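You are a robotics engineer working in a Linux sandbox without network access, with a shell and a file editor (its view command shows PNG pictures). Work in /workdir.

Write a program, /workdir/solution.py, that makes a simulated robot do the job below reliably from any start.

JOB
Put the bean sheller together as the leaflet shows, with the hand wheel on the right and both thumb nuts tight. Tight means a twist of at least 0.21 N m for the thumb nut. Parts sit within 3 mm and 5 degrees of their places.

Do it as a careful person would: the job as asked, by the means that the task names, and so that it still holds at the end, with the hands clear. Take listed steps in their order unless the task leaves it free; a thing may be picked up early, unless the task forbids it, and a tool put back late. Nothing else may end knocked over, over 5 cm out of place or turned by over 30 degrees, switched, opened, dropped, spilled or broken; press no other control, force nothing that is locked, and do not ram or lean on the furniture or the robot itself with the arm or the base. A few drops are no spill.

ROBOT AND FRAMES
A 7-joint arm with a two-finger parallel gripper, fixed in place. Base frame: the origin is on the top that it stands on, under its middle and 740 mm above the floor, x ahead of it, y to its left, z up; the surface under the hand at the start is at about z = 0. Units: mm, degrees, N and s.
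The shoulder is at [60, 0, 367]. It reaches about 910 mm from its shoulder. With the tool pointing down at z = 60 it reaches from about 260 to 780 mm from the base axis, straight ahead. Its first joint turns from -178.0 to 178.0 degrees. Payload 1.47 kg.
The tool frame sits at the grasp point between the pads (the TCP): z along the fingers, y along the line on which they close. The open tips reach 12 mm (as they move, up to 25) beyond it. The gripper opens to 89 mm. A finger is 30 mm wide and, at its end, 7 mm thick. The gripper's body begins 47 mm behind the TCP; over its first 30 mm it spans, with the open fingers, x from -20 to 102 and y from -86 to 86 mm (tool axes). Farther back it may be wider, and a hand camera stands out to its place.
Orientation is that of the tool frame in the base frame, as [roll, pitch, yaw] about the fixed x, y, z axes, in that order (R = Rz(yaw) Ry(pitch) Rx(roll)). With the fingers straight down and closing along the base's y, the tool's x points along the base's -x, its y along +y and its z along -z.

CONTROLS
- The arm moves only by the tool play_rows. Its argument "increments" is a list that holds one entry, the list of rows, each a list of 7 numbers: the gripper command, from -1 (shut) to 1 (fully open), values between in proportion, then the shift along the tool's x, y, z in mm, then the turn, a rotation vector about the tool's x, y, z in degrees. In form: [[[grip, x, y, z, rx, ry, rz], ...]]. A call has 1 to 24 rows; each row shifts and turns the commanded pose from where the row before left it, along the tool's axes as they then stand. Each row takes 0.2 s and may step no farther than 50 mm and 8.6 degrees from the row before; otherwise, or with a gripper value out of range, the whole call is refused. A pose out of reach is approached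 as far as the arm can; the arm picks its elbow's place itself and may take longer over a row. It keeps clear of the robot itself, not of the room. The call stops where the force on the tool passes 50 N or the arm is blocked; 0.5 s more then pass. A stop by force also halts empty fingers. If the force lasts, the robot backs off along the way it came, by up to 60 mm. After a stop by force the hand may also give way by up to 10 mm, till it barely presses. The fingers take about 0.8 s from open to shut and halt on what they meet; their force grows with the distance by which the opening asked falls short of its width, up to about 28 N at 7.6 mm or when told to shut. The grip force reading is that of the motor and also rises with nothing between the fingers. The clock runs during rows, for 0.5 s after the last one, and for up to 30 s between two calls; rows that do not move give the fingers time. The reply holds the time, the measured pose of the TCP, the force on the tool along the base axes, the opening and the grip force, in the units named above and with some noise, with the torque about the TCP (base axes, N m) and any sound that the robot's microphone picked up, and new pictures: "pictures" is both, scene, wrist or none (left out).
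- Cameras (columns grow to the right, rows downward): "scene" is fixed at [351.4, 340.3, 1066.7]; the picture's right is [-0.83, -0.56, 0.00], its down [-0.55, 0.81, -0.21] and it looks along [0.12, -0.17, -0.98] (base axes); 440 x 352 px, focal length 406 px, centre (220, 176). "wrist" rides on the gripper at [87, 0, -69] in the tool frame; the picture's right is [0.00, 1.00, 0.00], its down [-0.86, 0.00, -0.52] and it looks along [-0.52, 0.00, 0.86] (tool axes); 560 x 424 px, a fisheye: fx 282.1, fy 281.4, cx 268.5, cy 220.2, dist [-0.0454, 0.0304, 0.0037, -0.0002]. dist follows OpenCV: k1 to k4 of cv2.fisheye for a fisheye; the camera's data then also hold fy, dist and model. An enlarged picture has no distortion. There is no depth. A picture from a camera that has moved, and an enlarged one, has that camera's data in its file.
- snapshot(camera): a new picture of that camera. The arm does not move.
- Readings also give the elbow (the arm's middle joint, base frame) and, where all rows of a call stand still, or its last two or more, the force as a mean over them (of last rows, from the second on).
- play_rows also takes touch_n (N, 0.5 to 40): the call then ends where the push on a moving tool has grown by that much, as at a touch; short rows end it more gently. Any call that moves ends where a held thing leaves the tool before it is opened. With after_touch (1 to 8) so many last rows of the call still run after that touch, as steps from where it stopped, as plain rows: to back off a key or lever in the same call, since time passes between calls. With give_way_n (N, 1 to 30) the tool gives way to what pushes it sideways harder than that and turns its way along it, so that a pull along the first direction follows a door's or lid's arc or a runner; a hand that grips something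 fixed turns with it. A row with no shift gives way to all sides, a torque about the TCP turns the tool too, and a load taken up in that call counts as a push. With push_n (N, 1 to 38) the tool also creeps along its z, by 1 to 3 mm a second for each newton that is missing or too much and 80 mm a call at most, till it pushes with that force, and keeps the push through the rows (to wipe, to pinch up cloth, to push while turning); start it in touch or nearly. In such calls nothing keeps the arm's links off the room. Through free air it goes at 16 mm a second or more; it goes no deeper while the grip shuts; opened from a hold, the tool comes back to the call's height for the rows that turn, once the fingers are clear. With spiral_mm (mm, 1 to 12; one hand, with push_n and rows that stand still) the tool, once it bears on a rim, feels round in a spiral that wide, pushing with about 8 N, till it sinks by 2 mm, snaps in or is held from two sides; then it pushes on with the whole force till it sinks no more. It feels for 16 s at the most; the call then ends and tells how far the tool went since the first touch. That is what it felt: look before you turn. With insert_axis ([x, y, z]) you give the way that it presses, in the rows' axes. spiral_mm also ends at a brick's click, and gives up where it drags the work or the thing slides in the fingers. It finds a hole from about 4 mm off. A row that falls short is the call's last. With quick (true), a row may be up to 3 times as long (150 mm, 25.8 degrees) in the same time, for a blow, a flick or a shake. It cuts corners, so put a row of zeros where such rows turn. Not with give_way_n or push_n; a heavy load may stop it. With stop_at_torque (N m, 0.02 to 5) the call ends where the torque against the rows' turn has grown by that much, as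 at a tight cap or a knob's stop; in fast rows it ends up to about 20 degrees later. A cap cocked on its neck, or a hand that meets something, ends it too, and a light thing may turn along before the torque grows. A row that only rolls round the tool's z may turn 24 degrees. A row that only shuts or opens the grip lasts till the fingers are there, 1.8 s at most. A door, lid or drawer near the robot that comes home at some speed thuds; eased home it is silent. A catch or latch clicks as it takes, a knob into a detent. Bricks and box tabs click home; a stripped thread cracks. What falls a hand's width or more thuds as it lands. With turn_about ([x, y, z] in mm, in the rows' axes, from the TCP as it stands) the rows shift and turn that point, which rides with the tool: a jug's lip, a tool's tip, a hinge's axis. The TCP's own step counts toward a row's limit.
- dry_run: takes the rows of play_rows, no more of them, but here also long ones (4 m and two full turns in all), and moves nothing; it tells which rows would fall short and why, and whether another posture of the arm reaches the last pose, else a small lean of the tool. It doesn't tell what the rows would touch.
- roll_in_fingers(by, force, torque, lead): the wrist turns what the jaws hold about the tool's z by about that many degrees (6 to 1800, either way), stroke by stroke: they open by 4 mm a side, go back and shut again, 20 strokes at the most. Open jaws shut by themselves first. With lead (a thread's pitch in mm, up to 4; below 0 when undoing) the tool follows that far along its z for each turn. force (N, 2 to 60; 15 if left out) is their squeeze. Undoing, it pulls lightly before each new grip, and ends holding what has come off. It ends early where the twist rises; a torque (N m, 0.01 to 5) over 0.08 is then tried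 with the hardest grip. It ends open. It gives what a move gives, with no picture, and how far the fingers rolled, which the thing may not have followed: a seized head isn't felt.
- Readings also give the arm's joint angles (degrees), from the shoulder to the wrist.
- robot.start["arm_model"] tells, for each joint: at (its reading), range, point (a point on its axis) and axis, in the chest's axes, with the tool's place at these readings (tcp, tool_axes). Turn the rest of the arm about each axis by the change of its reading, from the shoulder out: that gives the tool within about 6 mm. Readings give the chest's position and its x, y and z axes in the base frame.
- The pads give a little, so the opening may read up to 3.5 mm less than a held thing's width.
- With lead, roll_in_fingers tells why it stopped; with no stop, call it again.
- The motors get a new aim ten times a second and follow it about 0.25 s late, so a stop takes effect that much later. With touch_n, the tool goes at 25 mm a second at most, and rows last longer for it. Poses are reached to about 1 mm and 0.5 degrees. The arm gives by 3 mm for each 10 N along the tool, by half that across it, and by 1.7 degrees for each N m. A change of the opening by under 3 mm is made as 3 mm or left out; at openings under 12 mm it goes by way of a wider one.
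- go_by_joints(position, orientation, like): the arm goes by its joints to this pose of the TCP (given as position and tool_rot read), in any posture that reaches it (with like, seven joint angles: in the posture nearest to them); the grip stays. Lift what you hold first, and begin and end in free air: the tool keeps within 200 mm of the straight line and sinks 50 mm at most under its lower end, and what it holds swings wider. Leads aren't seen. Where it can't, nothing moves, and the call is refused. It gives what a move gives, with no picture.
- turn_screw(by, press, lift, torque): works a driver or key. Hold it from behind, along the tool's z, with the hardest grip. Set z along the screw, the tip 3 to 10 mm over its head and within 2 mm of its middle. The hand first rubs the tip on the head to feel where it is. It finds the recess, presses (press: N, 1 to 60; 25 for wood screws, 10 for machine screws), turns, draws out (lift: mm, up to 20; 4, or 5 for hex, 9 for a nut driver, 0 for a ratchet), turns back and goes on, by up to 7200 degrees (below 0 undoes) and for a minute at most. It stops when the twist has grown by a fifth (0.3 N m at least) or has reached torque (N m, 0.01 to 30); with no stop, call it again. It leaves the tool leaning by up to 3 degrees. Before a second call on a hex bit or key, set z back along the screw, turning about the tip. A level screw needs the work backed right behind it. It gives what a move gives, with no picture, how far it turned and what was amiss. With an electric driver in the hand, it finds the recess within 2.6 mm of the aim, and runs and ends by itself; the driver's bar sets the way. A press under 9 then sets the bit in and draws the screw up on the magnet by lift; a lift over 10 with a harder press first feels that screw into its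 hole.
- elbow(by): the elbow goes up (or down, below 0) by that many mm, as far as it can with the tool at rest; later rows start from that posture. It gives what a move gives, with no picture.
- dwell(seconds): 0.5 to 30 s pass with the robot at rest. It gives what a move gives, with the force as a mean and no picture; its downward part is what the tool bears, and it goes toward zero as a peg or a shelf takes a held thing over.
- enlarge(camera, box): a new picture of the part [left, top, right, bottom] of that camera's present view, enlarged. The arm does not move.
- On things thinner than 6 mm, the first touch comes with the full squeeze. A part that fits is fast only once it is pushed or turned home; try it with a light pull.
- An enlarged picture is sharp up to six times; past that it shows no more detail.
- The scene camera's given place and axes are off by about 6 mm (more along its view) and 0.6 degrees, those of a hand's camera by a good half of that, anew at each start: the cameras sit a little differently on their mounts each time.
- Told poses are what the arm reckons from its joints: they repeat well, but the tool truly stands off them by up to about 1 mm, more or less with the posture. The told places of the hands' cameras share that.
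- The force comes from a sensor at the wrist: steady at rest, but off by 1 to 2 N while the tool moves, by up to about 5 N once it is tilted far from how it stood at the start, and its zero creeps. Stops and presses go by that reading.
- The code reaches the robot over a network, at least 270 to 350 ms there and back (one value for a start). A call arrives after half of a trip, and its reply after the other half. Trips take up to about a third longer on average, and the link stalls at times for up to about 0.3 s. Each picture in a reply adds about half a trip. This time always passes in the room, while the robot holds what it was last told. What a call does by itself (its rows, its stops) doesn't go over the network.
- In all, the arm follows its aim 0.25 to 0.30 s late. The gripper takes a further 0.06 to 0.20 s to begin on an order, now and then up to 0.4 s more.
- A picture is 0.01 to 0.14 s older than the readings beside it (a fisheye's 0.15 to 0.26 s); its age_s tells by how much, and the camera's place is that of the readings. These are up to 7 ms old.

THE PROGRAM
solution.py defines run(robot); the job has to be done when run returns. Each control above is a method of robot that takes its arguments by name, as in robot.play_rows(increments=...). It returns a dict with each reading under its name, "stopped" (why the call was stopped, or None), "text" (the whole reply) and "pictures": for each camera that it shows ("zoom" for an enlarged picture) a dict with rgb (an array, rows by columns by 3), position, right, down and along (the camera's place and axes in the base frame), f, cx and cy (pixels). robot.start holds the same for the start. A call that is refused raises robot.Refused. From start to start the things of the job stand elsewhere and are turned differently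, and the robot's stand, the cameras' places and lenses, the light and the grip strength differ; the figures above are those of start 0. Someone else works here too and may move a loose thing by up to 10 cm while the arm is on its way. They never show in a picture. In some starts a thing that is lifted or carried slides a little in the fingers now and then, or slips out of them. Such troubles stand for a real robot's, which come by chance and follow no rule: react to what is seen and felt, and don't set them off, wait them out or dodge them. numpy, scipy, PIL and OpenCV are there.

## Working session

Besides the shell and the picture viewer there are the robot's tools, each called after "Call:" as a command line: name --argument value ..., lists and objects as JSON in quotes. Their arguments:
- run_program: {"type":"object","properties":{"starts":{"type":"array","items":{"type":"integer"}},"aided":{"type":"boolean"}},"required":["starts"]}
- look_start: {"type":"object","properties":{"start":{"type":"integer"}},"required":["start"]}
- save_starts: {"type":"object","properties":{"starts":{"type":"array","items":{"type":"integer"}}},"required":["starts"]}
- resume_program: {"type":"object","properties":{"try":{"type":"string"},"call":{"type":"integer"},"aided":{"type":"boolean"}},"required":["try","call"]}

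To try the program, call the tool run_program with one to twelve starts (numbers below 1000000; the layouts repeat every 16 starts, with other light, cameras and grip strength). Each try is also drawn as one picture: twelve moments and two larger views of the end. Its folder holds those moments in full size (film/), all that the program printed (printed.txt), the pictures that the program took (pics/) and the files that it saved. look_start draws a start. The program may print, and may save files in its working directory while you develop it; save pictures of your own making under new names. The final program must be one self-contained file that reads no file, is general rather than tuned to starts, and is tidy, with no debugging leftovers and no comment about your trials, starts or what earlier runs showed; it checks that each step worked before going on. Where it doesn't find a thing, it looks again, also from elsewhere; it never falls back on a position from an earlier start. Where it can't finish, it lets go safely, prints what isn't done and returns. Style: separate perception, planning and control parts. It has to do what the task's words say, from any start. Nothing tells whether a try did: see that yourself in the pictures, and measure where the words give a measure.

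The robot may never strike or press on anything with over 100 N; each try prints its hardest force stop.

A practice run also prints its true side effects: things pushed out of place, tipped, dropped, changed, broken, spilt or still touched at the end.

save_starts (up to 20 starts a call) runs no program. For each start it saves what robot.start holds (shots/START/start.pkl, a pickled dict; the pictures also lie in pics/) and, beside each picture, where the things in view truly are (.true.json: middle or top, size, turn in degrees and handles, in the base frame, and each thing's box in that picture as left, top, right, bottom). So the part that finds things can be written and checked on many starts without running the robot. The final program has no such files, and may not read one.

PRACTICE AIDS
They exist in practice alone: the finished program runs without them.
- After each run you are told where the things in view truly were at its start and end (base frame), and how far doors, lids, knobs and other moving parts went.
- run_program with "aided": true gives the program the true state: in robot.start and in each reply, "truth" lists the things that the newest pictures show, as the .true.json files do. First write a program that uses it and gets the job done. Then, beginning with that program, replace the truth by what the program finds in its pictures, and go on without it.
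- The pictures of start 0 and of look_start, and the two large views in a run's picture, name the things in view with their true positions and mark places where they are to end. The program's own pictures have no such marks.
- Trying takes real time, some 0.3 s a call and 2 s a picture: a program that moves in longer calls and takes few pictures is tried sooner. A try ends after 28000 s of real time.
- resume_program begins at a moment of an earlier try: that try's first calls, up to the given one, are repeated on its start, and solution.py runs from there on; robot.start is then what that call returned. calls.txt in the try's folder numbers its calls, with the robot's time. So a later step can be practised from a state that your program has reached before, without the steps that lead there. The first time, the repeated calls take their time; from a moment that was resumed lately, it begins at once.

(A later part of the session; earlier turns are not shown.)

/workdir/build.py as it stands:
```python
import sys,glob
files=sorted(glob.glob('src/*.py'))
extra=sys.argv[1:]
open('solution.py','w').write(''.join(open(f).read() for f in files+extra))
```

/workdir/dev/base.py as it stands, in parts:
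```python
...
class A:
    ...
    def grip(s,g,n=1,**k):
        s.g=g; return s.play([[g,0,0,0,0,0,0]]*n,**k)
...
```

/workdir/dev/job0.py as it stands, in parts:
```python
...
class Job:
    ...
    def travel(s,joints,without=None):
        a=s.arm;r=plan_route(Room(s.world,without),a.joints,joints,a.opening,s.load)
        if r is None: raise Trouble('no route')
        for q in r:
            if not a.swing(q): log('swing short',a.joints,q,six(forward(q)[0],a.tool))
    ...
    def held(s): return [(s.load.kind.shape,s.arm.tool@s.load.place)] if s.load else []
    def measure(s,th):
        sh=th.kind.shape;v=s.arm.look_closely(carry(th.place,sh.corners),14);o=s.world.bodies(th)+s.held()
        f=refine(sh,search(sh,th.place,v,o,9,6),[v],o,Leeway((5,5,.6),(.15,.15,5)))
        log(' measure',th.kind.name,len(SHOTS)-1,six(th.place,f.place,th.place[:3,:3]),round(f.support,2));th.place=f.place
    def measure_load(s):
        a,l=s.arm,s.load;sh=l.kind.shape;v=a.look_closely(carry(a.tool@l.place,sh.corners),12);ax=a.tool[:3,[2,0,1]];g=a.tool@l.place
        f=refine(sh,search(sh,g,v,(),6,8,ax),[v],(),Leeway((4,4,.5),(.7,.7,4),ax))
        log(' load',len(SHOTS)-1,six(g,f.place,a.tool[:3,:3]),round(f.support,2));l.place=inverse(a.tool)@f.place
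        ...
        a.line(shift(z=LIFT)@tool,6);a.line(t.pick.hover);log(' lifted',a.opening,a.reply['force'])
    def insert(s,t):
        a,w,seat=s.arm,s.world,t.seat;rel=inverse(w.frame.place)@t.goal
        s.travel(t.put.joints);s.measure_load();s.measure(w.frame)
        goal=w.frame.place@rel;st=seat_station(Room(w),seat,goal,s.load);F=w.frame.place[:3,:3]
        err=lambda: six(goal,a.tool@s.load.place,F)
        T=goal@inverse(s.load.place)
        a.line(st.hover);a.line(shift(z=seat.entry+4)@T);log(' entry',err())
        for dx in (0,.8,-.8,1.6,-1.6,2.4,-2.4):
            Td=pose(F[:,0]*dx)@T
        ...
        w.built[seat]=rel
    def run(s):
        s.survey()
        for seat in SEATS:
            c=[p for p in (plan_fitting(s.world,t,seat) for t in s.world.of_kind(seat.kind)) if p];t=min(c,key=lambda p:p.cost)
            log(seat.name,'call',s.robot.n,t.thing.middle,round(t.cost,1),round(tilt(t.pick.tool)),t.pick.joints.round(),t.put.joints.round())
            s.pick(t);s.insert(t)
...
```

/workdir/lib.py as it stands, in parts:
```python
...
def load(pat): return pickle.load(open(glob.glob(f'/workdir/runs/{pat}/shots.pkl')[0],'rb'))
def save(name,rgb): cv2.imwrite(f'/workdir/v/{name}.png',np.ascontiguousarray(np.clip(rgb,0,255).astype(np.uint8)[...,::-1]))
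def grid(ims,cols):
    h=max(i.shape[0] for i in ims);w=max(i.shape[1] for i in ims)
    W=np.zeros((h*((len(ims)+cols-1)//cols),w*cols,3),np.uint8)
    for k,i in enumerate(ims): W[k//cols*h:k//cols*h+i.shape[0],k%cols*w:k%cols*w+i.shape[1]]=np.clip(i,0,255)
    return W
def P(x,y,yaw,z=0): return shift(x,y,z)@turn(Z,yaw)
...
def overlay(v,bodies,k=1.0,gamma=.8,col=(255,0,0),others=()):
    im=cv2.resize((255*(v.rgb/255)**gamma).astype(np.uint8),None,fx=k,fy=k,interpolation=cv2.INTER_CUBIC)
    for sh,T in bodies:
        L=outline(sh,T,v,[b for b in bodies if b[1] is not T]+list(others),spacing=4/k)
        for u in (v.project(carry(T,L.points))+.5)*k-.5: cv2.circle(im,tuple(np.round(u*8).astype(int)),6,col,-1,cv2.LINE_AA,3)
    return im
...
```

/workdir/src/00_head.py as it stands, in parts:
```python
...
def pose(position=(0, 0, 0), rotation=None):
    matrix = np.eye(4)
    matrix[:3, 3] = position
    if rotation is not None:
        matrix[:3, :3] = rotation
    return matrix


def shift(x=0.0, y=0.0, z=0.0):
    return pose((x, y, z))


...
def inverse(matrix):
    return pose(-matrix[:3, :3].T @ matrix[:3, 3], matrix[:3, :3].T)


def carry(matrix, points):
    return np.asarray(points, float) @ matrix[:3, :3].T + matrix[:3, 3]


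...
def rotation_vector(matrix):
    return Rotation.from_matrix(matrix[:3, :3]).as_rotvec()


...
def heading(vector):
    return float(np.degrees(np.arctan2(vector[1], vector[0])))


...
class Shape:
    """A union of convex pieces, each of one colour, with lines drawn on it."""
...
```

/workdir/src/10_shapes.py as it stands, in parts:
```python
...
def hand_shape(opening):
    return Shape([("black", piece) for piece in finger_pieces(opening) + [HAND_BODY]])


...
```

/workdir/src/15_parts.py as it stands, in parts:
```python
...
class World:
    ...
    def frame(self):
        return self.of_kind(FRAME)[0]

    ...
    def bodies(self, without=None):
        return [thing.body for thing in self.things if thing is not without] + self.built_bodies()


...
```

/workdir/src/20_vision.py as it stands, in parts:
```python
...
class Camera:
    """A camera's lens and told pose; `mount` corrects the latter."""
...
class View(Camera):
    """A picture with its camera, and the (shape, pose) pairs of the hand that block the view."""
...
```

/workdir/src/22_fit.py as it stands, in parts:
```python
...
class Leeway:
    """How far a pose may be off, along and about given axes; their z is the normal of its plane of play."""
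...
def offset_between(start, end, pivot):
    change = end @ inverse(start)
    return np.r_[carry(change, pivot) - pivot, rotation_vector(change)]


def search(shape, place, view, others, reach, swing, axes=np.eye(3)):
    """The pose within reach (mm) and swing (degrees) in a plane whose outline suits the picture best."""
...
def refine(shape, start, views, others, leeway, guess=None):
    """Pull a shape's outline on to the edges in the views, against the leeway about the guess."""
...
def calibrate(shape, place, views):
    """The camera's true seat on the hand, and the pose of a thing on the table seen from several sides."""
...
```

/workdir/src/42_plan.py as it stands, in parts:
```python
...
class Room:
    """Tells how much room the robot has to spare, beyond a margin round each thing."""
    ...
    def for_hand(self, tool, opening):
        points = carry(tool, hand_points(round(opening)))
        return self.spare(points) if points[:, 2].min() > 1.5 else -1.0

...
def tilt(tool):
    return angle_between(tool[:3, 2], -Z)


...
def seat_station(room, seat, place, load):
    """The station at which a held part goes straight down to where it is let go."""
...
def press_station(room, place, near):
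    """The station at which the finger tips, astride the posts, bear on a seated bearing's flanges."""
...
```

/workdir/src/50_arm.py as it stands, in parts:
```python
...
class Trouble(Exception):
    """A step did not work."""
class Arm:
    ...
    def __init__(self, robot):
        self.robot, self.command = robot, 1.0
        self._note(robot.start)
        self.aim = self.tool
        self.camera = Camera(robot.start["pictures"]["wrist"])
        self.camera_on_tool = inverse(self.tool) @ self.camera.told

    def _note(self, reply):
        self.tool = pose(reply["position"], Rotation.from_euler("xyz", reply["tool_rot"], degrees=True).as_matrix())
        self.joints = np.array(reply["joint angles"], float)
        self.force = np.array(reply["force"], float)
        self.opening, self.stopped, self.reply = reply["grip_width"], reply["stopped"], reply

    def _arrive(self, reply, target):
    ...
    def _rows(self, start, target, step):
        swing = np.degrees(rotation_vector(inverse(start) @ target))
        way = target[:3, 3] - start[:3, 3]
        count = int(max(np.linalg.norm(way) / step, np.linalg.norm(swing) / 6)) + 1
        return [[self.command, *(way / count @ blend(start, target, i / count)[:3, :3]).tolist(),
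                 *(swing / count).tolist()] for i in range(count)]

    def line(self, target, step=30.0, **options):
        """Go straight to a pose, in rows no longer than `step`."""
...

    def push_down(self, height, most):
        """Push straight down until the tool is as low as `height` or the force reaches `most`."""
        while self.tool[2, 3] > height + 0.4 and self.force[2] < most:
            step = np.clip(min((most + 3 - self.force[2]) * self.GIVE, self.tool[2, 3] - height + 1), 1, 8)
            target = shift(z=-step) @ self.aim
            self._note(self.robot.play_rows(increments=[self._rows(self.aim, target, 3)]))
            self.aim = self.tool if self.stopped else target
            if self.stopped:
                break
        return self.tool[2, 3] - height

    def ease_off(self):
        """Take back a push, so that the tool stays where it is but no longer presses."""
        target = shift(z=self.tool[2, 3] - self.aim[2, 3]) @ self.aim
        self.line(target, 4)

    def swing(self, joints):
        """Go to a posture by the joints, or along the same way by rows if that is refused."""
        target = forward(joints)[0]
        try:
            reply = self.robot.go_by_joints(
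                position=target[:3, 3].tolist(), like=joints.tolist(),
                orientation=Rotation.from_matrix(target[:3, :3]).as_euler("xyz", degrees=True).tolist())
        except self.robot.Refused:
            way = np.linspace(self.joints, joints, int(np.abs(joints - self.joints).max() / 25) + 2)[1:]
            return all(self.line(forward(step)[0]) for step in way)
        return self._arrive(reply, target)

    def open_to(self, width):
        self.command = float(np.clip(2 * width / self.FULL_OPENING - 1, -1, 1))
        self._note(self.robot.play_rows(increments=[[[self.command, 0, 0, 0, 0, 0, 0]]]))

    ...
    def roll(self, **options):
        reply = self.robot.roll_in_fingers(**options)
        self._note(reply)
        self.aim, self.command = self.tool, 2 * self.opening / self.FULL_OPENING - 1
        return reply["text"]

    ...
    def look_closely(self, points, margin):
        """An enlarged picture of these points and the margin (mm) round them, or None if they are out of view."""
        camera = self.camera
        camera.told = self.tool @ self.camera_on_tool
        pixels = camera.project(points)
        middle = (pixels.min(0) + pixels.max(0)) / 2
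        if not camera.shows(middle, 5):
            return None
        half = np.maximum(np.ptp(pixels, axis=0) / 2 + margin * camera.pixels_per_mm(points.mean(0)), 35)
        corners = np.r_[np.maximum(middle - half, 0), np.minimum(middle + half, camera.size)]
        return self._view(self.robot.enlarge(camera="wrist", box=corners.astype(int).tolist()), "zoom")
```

View /workdir/v/a.png

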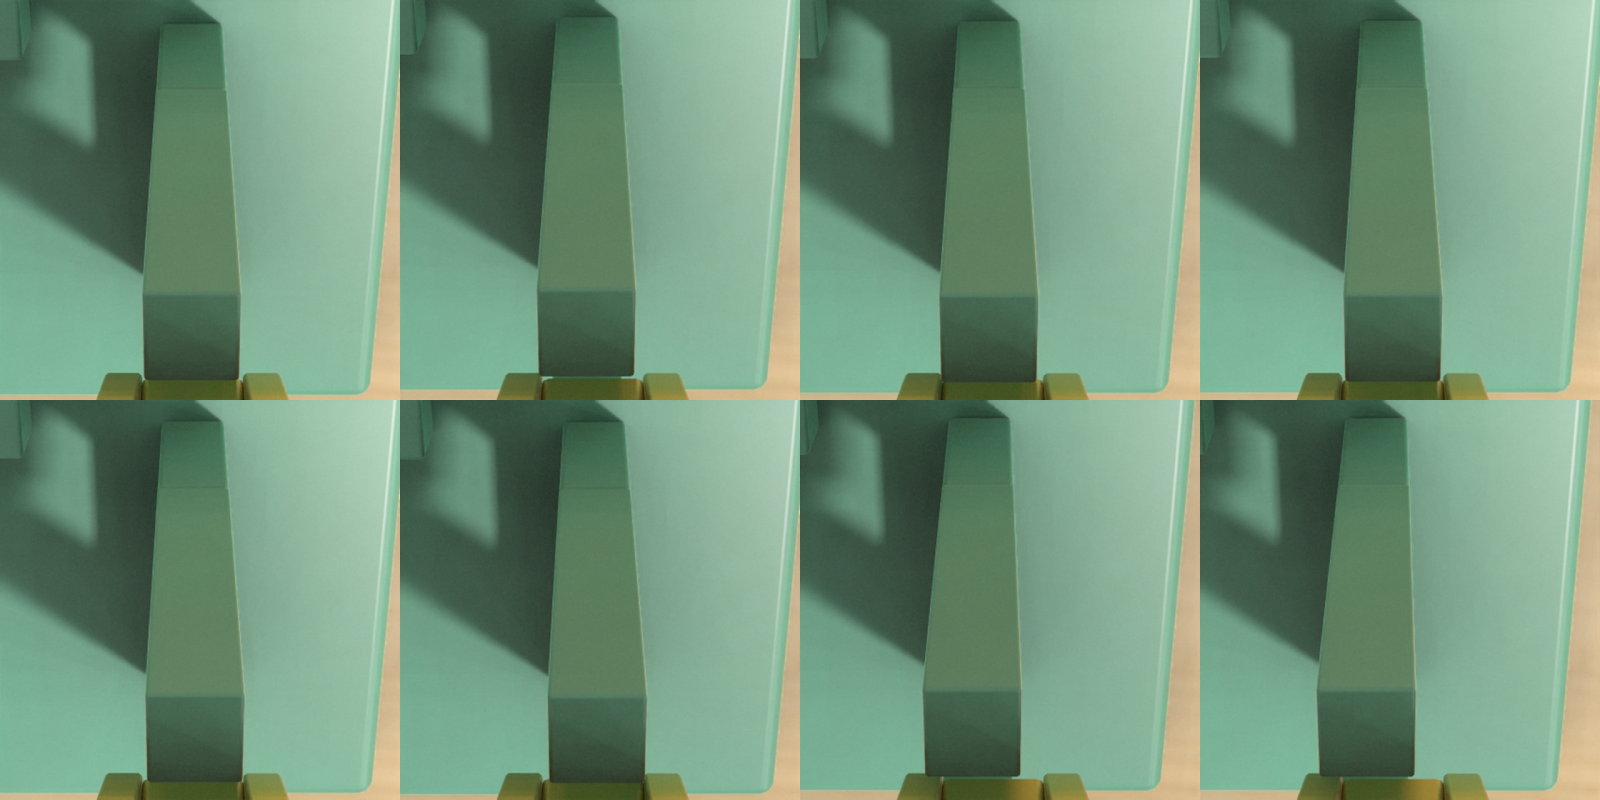

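```bash
cd /workdir && cat > q.py <<'E'
exec(open('lib.py').read())
S=load('020_start111');E=load('022_start111')
def six(a,b,axes=np.eye(3),pivot=None):
    d=offset_between(a,b,a[:3,3] if pivot is None else pivot);return np.r_[d[:3]@axes,np.degrees(d[3:]@axes)].round(2)
V=lambda s,m=None:View(s,m,[(hand_shape(round(s['opening'])),s['tool'])])
m,F=calibrate(FRAME.shape,P(350,175,99),[V(s) for s in S[5:8]]);print(six(np.eye(4),m),F[:3,3],heading(F[:3,0]))
s=S[9];print(s['tool'][:3,:3].round(2),{k:s[k] for k in('f','cx','cy','position','right')})
g=min(BEARING.grips[:44],key=lambda g:tilt(g.tool)+g.cost);g0=s['tool']@inverse(g.tool);ax=s['tool'][:3,[2,0,1]]
f=refine(BEARING.shape,search(BEARING.shape,g0,V(s,m),(),6,8,ax),[V(s,m)],(),Leeway((4,4,.5),(.7,.7,4),ax));print('load',six(g0,f.place,s['tool'][:3,:3]),f.support)
B=f.place
s=S[10];v=V(s,m);o=[(BEARING.shape,B)]
f=refine(FRAME.shape,F,[v],o,Leeway((5,5,.6),(.15,.15,5)));print('frame',six(F,f.place,F[:3,:3]),f.support);F2=f.place
side=Shape([(c,p) for c,p in zip(FRAME.shape.colours,FRAME.shape.pieces)][1:5])
f=refine(side,F2,[v],o,Leeway((2,2,.6),(.1,.1,.1)));print('side',six(F2,f.place,F[:3,:3],carry(F2,(-60,10,100))),f.support)
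save('a',grid([overlay(V(S[9],m),[(BEARING.shape,B),(FRAME.shape,F2)],1.5),overlay(v,[(BEARING.shape,B),(FRAME.shape,F2)],1.5)],2))
E
python3 q.py
```

```text
[ 0.47 -0.02  0.13  0.08 -0.09 -0.07] [350.84 174.51   0.  ] 99.31465118172282
[[ 0.99  0.16  0.  ]
 [ 0.16 -0.99  0.  ]
 [ 0.   -0.   -1.  ]] {'f': 1032.8, 'cx': 286.1, 'cy': 52.8, 'position': array([436. , 127. , 248.5]), 'right': array([ 0.16, -0.99, -0.  ])}
load [ 0.58 -0.43  0.78  0.29  0.34  0.15] 0.8174644486328831
frame [ 0.01 -0.05  0.2  -0.03  0.03 -0.06] 0.7398887578049
side [ 0.12  0.13 -0.22  0.03 -0.02  0.02] 0.8747941188588736
```

View /workdir/v/a.png

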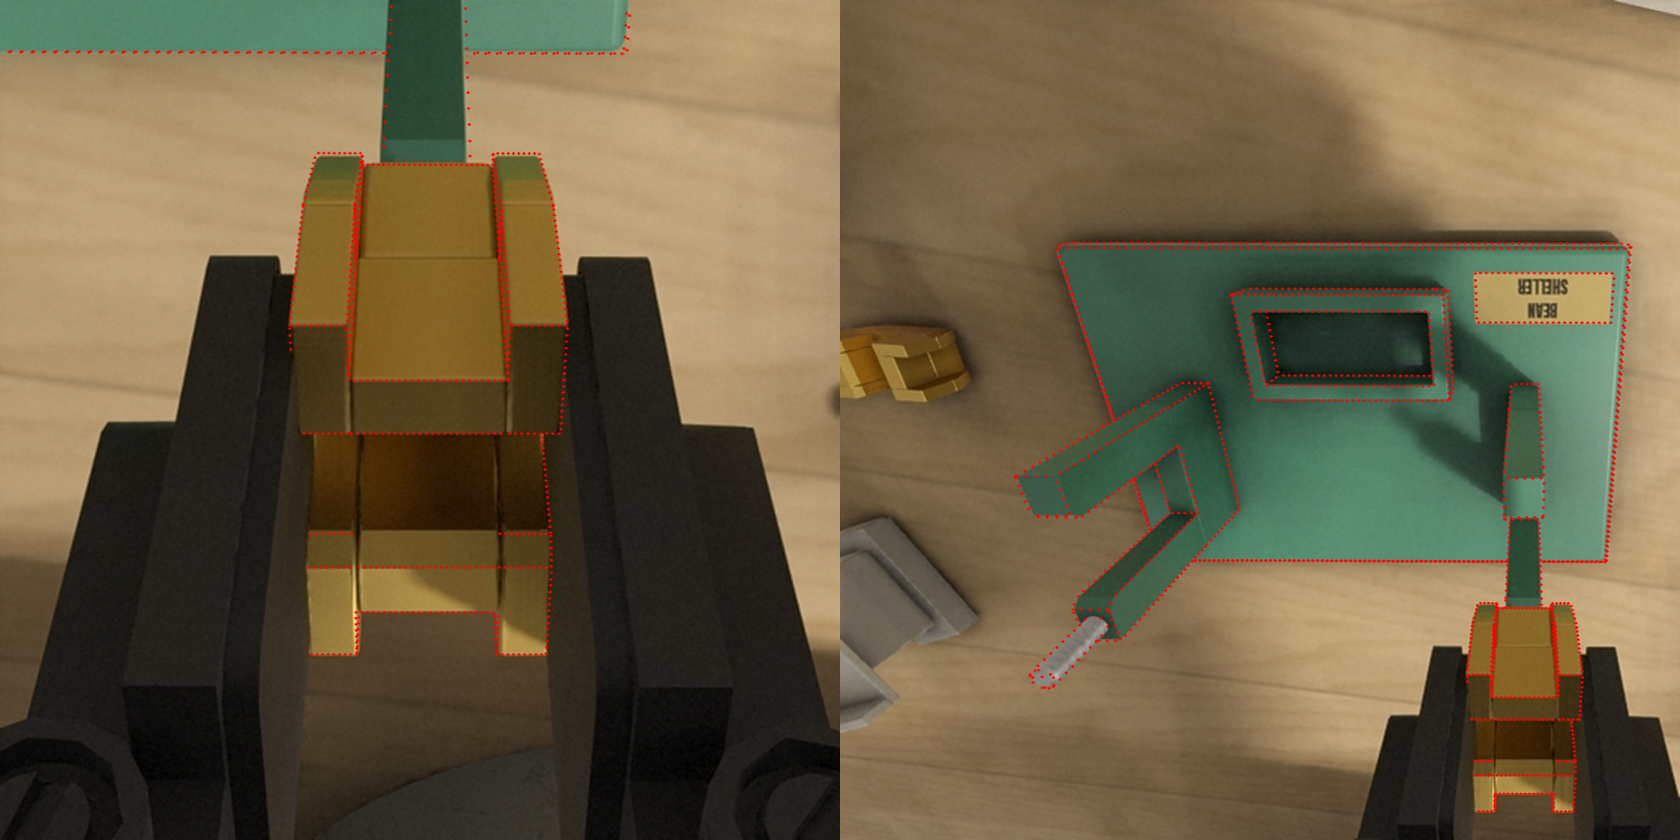

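```bash
cd /workdir && cat > q.py <<'E'
exec(open('lib.py').read())
np.set_printoptions(precision=4)
S=load('020_start111')
for i in list(range(0,2))+list(range(5,21)):
    s=S[i];c=Camera(s);T=inverse(s['tool'])@c.told
    print(i,s['call'],T[:3,3].round(2),np.degrees(rotation_vector(inverse(CAMERA_ON_TOOL)@T)).round(2),s['position'],s['cx'],s['cy'],s.get('age_s'))
print({k:v for k,v in S[9].items() if k not in('rgb','truth')})
E
python3 q.py
```

```text
0 3 [ 86.18  -0.26 -68.8 ] [ 0.1   0.1  -0.04] [ -71.2 -314.7  468.4] 268.5 220.2 0.217
1 5 [ 87.1    0.01 -68.05] [-0.05  0.    0.2 ] [ 172.7 -321.7  468.4] 268.5 220.2 0.215
5 13 [ 86.74  -0.4  -68.75] [ 0.14 -0.03 -0.2 ] [352.2  88.6 398.6] 297.2 580.0 0.22
6 15 [ 86.66   0.65 -68.35] [ 0.14 -0.1   0.06] [424.5 219.8 368.2] 279.8 524.1 0.221
7 17 [ 86.39   0.11 -68.25] [ 0.13 -0.05  0.08] [273.9 216.7 398.5] 284.9 581.1 0.225
8 20 [ 86.31   0.13 -68.75] [0.13 0.06 0.04] [203.5 378.  248.2] 290.9 659.9 0.225
9 27 [ 86.93  -0.57 -68.4 ] [ 0.11  0.01 -0.09] [436.  127.  248.5] 286.1 52.8 0.218
10 28 [ 86.96  -0.76 -68.4 ] [ 0.11  0.02 -0.13] [436.  127.2 248.5] 456.0 381.6 0.205
11 49 [ 86.94   0.05 -68.45] [ 0.11 -0.02  0.01] [436.4 127.3 229.5] 455.8 349.9 0.205
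12 50 [ 86.94   0.05 -68.45] [ 0.11 -0.01  0.01] [436.4 127.3 229.5] 279.8 391.4 0.201
13 53 [ 86.62   0.41 -68.3 ] [0.11 0.04 0.05] [337.1 426.3 248.1] 283.6 661.5 0.225
14 60 [ 86.98  -0.14 -68.45] [0.08 0.01 0.02] [417.2 247.  247.6] 286.1 52.8 0.219
15 61 [ 87.03   0.78 -68.75] [ 0.1  -0.22  0.39] [417.4 246.1 247.9] 107.8 381.9 0.225
16 85 [ 87.19  -0.5  -68.8 ] [ 0.1  -0.04 -0.03] [416.5 244.9 231.1] 109.8 352.0 0.213
17 86 [ 87.27  -0.39 -68.7 ] [ 0.08 -0.03 -0.02] [416.6 244.8 231. ] 297.3 397.5 0.212
18 89 [ 86.61   0.36 -68.5 ] [0.1  0.06 0.03] [294.9  10.  251. ] 283.7 449.5 0.226
19 96 [ 86.97  -0.39 -68.6 ] [ 0.02 -0.02  0.03] [351.9 104.3 256.5] 282.1 264.6 0.217
20 97 [ 87.07  -0.37 -68.5 ] [ 0.02 -0.    0.02] [351.9 104.2 256.4] 305.6 410.9 0.204
{'position': array([436. , 127. , 248.5]), 'right': array([ 0.1613, -0.9869, -0.0024]), 'down': array([-0.8464, -0.1396,  0.5139]), 'along': array([-0.5075, -0.0809, -0.8579]), 'f': 1032.8, 'cx': 286.1, 'cy': 52.8, 'age_s': 0.218, 'call': 27, 'tool': array([[  0.9871,   0.1599,   0.0032, 350.5   ],
       [  0.1599,  -0.9871,   0.0023, 112.7   ],
       [  0.0035,  -0.0017,  -1.    , 179.8   ],
       [  0.    ,   0.    ,   0.    ,   1.    ]]), 'opening': 19.2}
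```

```bash
cd /workdir && cat > solution.py <<'E'
import numpy as np
from scipy.spatial.transform import Rotation as R
np.set_printoptions(suppress=True,precision=1,linewidth=200)
def run(robot):
    log=open('log.txt','w')
    def watch(r,ref,n=8):
        a=[r['position']+r['tool_rot']+[r['clock']]]
        for i in range(n):
            r=robot.dwell(seconds=.5);a.append(r['position']+r['tool_rot']+[r['clock']])
        a=np.array(a);a[:,:3]-=ref;a[:,6]-=a[0,6];a[:,3]=(a[:,3]+360)%360-180
        for k in(0,1,2,3,4): print('   ',a[:,k],file=log)
        print(file=log)
    for p in([400,200,300],[330,-100,250],[600,0,300]):
        r=robot.go_by_joints(position=p,orientation=[180,0,150]);watch(r,p)
        r=robot.play_rows(increments=[[[1,0,0,20,0,0,0]]*3]);watch(r,np.array(p)-[0,0,60])
    print(robot.dwell(seconds=1)['text'],file=log)
    log.close()
E
```

```text
(no output)
```

Call:
resume_program --try "020_start111" --call 7

```text
start 111: the program ran to its end; ended at 95 s after 55 calls; force stops 0; side effects: sheller leaflet is still touched; picture: runs/023_start111/film.png
truly, at the start (base frame, mm): sheller frame middle [350.0, 175.0, 63.0], turned 99.0 degrees; roller bearing middle [380.0, 437.0, 14.0], turned 85.0 degrees; roller bearing middle [421.0, 370.0, 14.0], turned 26.0 degrees; roller bearing middle [346.0, 340.0, 14.0], turned -174.0 degrees; roller bearing middle [214.0, 292.0, 14.0], turned 7.0 degrees; drive roller middle [240.0, -85.0, 36.0], turned -74.0 degrees; pressure roller middle [307.0, -58.0, 36.0], turned -74.0 degrees; feed chute middle [242.0, 374.0, 37.0], turned -154.0 degrees; finger guard middle [494.0, 531.0, 18.0], turned -153.0 degrees; thumb nut middle [383.0, -49.0, 9.0], turned 175.0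 degrees; thumb nut middle [464.0, -22.0, 9.0], turned -175.0 degrees; sheller leaflet middle [582.0, 227.0, 133.0], turned -90.0 degrees
truly, at the end (base frame, mm): sheller frame middle [350.0, 175.0, 63.0], turned 99.0 degrees; roller bearing middle [421.0, 370.0, 14.0], turned 26.0 degrees; roller bearing middle [346.0, 340.0, 14.0], turned -174.0 degrees; drive roller middle [240.0, -85.0, 36.0], turned -74.0 degrees; pressure roller middle [307.0, -58.0, 36.0], turned -74.0 degrees; finger guard middle [494.0, 531.0, 18.0], turned -153.0 degrees; thumb nut middle [383.0, -49.0, 9.0], turned 175.0 degrees; thumb nut middle [464.0, -22.0, 9.0], turned -175.0 degrees; sheller leaflet middle [586.0, 219.0, 133.0], turned -86.0 degrees; roller rest middle [272.0, -68.0, 20.0], turned -74.0 degrees
```

```bash
cd /workdir && cat runs/023*/log.txt
```

```text
    [-0.1 -0.1 -0.1 -0.1 -0.1 -0.1 -0.1 -0.1 -0.1]
    [0.1 0.1 0.1 0.1 0.1 0.1 0.1 0.1 0.1]
    [-0.5 -0.3 -0.3 -0.3 -0.3 -0.3 -0.3 -0.3 -0.3]
    [0. 0. 0. 0. 0. 0. 0. 0. 0.]
    [0.1 0.1 0.1 0.1 0.1 0.1 0.1 0.1 0.1]

    [-0.1 -0.3 -0.3 -0.3 -0.3 -0.3 -0.3 -0.3 -0.3]
    [-0.2 -0.3 -0.3 -0.3 -0.3 -0.3 -0.3 -0.3 -0.3]
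    [-0.1  0.   0.   0.   0.   0.   0.   0.   0. ]
    [0.1 0.  0.  0.  0.  0.  0.  0.  0. ]
    [0.1 0.1 0.1 0.1 0.1 0.1 0.1 0.1 0.1]

    [-0.2  0.1  0.2  0.2  0.2  0.2  0.2  0.2  0.2]
    [-0.3  0.3  0.3  0.3  0.3  0.3  0.3  0.3  0.3]
    [-0.7  0.   0.   0.   0.   0.   0.   0.   0. ]
    [0.1 0.  0.  0.  0.  0.  0.  0.  0. ]
    [-0.1 -0.1 -0.1 -0.1 -0.1 -0.1 -0.1 -0.1 -0.1]

    [0.2 0.2 0.2 0.2 0.2 0.2 0.2 0.1 0.1]
    [-0.1  0.   0.   0.   0.  -0.1  0.   0.   0. ]
    [-0.1  0.3  0.3  0.3  0.3  0.3  0.3  0.3  0.3]
    [0. 0. 0. 0. 0. 0. 0. 0. 0.]
    [-0.2 -0.1 -0.1 -0.1 -0.1 -0.1 -0.1 -0.1 -0.1]

    [-0.4 -0.4 -0.4 -0.4 -0.4 -0.4 -0.4 -0.5 -0.5]
    [-0.5 -0.6 -0.6 -0.6 -0.6 -0.6 -0.6 -0.6 -0.6]
    [-0.2 -0.1 -0.1 -0.1 -0.1 -0.1 -0.1 -0.1 -0.1]
    [0.2 0.2 0.2 0.2 0.2 0.2 0.2 0.2 0.2]
    [-0.1 -0.1 -0.1 -0.1 -0.1 -0.1 -0.1 -0.1 -0.1]

    [ 9.5 -0.8 -1.  -1.  -1.  -1.  -1.  -1.  -1. ]
    [ 0.3 -1.1 -1.  -1.  -1.  -1.  -1.  -1.  -1. ]
    [20.3  1.2  0.9  0.9  0.9  0.9  0.9  0.9  0.9]
    [-1.8  0.   0.1  0.1  0.1  0.1  0.1  0.1  0.1]
    [ 1.9  0.  -0.1 -0.1 -0.1 -0.1 -0.1 -0.1 -0.1]

clock: 94.8
position: [599.0, -1.0, 240.9]
tool_rot: [-179.9, -0.1, 150.2]
force: [-0.9, -0.8, 1.5]
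mean force: [-0.98, -0.84, 1.37]
moment: [0.07, -0.03, 0.0]
grip_width: 89.5
grip_force: 0.6
joint angles: [-1.8, 18.4, 1.9, 108.0, -0.8, 53.8, -149.8]
elbow: [202.1, -3.0, 628.9]
chest position: [-0.1, 0.1, 367.0]
chest axes: [[1.0, 0.0, 0.0], [0.0, 1.0, 0.0], [0.0, 0.0, 1.0]]
```

```bash
cd /workdir && python3 - <<'E'
s=open('src/50_arm.py').read()
old=s[s.index("    def push_down("):s.index("    def swing(")]
new='''    def push_down(self, height, most):
        """Push down until the tool is as low as `height` or the force reaches `most`, yielding sideways."""
        while self.tool[2, 3] > height + 0.4 and self.push[2] < most:
            step = np.clip(min((most + 3 - self.push[2]) * self.GIVE, self.tool[2, 3] - height + 1), 1.5, 4)
            target = shift(*np.clip(self.push[:2] * self.GIVE, -2, 2), -step) @ self.aim
            self._note(self.robot.play_rows(increments=[self._rows(self.aim, target, 3)]))
            self.aim = self.tool if self.stopped else target
            if self.stopped:
                break
        return self.tool[2, 3] - height

    def ease_off(self):
        """Take back a push, so that the tool stays where it is but no longer presses."""
        self.line(pose(self.tool[:3, 3], self.aim[:3, :3]), 4)

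    def settle(self):
        """Let the arm come to rest."""
        if not self.at_rest:
            self._note(self.robot.dwell(seconds=0.5))
            self.at_rest = True

    def tare(self):
        self.settle()
        self.zero = self.wrench

    @property
    def push(self):
        """The force and torque on the tool since it was last tared."""
        return self.wrench - self.zero

'''
s=s.replace(old,new)
s=s.replace('''        self.force = np.array(reply["force"], float)
        self.opening, self.stopped, self.reply = reply["grip_width"], reply["stopped"], reply
''','''        self.wrench = np.r_[reply.get("mean force", reply["force"]), reply["moment"]]
        self.opening, self.stopped, self.reply = reply["grip_width"], reply["stopped"], reply
        self.at_rest = False
''')
s=s.replace("        self.aim = self.tool\n        self.camera =","        self.aim, self.zero = self.tool, self.wrench\n        self.camera =")
s=s.replace('''        camera = self.camera
''','''        self.settle()
        camera = self.camera
''')
open('src/50_arm.py','w').write(s)

s=open('dev/job0.py').read()
old=s[s.index("    def insert(s,t):"):s.index("    def run(s):")]
new='''    def align(s,seat,rel):
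        a,w,l=s.arm,s.world,s.load;F=w.frame;sh=l.kind.shape;a.settle();g=a.tool@l.place
        v=a.look_closely(np.vstack([carry(g,sh.corners),carry(shift(z=seat.entry-8)@F.place@rel,sh.corners)]),16);ax=a.tool[:3,[2,0,1]]
        f=refine(sh,g,[v],w.bodies(),Leeway((1,1,.5),(.7,.7,1.5),ax));l.place=inverse(a.tool)@f.place
        f2=refine(FRAME.shape,F.place,[v],w.bodies(F)+s.held(),Leeway((1,1,.3),(.03,.03,.1)))
        log(' align',len(SHOTS)-1,six(g,f.place,a.tool[:3,:3]),round(f.support,2),six(F.place,f2.place,F.place[:3,:3],(F.place@rel)[:3,3]),round(f2.support,2));F.place=f2.place
    def insert(s,t):
        a,w,seat=s.arm,s.world,t.seat;rel=inverse(w.frame.place)@t.goal
        s.travel(t.put.joints);s.measure_load();s.measure(w.frame)
        goal=w.frame.place@rel;st=seat_station(Room(w),seat,goal,s.load);F=w.frame.place[:3,:3]
        err=lambda: six(w.frame.place@rel,a.tool@s.load.place,F)
        fw=lambda: np.r_[a.push[:3]@F,a.push[3:]@F*100].round(1)
        T=goal@inverse(s.load.place)
        a.line(st.hover);a.line(shift(z=seat.entry+3)@T);s.align(seat,rel);a.tare();log(' entry',err(),'call',s.robot.n)
        T=w.frame.place@rel@inverse(s.load.place)
        for k in range(4):
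            ok=a.line(shift(z=-1.5)@T,3,touch_n=4);a.settle();e=err();log(' down',ok,e,fw(),'call',s.robot.n)
            if seat.kind is not BEARING or abs(e[0])<.4: break
            T=pose(-F[:,0]*e[0]*.8)@T;a.line(shift(z=seat.entry+1)@T,5)
        if seat.kind is NUT:
            for i in range(3):
                txt=a.roll(by=1800,force=15,torque=0.3,lead=1.0);log(' roll',err(),a.opening,a.joints,txt.split('fingers rolled')[-1].replace('\\n',' '))
                if a.stopped: break
        elif seat.kind is BEARING:
            room=Room(w);low=next(d for d in range(-5,60) if room.for_hand(shift(z=d)@T,s.load.grip.width+8)>0)
            for h in (seat.entry-16,low):
                left=a.push_down(T[2,3]+h,42);log(' pushed',h,err(),fw())
            a.ease_off();log(' eased',err(),fw())
            if err()[2]>seat.entry-14: raise Trouble('jam')
        elif err()[2]>2: raise Trouble('stuck')
        a.open_to(s.load.grip.width+8);s.load=None
        a.line(shift(z=st.hover[2,3]-a.aim[2,3])@a.aim);goal=w.frame.place@rel
        if seat.kind is BEARING:
            ps=press_station(Room(w),goal,a.joints);s.travel(ps.joints);a.open_to(PRESS_OPENING)
            a.line(shift(z=seat.entry-20)@ps.tool);a.tare();a.line(shift(z=-3)@ps.tool,3,touch_n=4);log(' top',six(ps.tool,a.tool,F),a.opening)
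            left=a.push_down(ps.tool[2,3]-3,40);log(' pressed',six(ps.tool,a.tool,F),fw(),a.opening)
            a.ease_off();a.line(ps.hover)
        s.measure(w.frame);goal=w.frame.place@rel
        sh=seat.kind.shape;v=a.look_closely(carry(goal,sh.corners),14);o=w.bodies()
        f=refine(sh,goal,[v],o,Leeway((1,1,1),(2,2,2)));log(' check',len(SHOTS)-1,six(goal,f.place,F),round(f.support,2))
        w.built[seat]=rel
'''
s=s.replace(old,new)
s=s.replace("a,l=s.arm,s.load;sh=l.kind.shape;v=a.look_closely","a,l=s.arm,s.load;a.settle();sh=l.kind.shape;v=a.look_closely")
open('dev/job0.py','w').write(s)
E
python3 build.py dev/job0.py
```

```text
(no output)
```

Call:
run_program --starts '[111]' --aided true

```text
start 111: the program ran to its end; ended at 938 s after 382 calls; force stops 1, the hardest at 77 N; side effects: none; picture: runs/024_start111/film.png
truly, at the start (base frame, mm): sheller frame middle [350.0, 175.0, 63.0], turned 99.0 degrees; roller bearing middle [380.0, 437.0, 14.0], turned 85.0 degrees; roller bearing middle [421.0, 370.0, 14.0], turned 26.0 degrees; roller bearing middle [346.0, 340.0, 14.0], turned -174.0 degrees; roller bearing middle [214.0, 292.0, 14.0], turned 7.0 degrees; drive roller middle [240.0, -85.0, 36.0], turned -74.0 degrees; pressure roller middle [307.0, -58.0, 36.0], turned -74.0 degrees; feed chute middle [242.0, 374.0, 37.0], turned -154.0 degrees; finger guard middle [494.0, 531.0, 18.0], turned -153.0 degrees; thumb nut middle [383.0, -49.0, 9.0], turned 175.0 degrees; thumb nut middle [464.0, -22.0, 9.0], turned -175.0 degrees; sheller leaflet middle [582.0, 227.0, 133.0], turned -90.0 degrees
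truly, at the end (base frame, mm): sheller frame middle [349.0, 174.0, 63.0], turned 98.0 degrees; roller bearing middle [330.0, 232.0, 86.0], turned 99.0 degrees; roller bearing middle [348.0, 113.0, 86.0], turned -82.0 degrees; roller bearing middle [330.0, 232.0, 58.0], turned 98.0 degrees; roller bearing middle [348.0, 113.0, 58.0], turned -82.0 degrees; drive roller middle [338.0, 181.0, 63.0], turned 99.0 degrees; pressure roller middle [339.0, 172.0, 91.0], turned 98.0 degrees; feed chute middle [379.0, 179.0, 51.0], turned -82.0 degrees; finger guard middle [338.0, 171.0, 119.0], turned 98.0 degrees; thumb nut middle [329.0, 110.0, 122.0], turned -71.0 degrees; thumb nut middle [311.0, 229.0, 122.0], turned 175.0 degrees; sheller leaflet middle [582.0, 227.0, 133.0], turned -90.0 degrees; roller rest middle [273.0, -68.0, 20.0], turned -74.0 degrees
```

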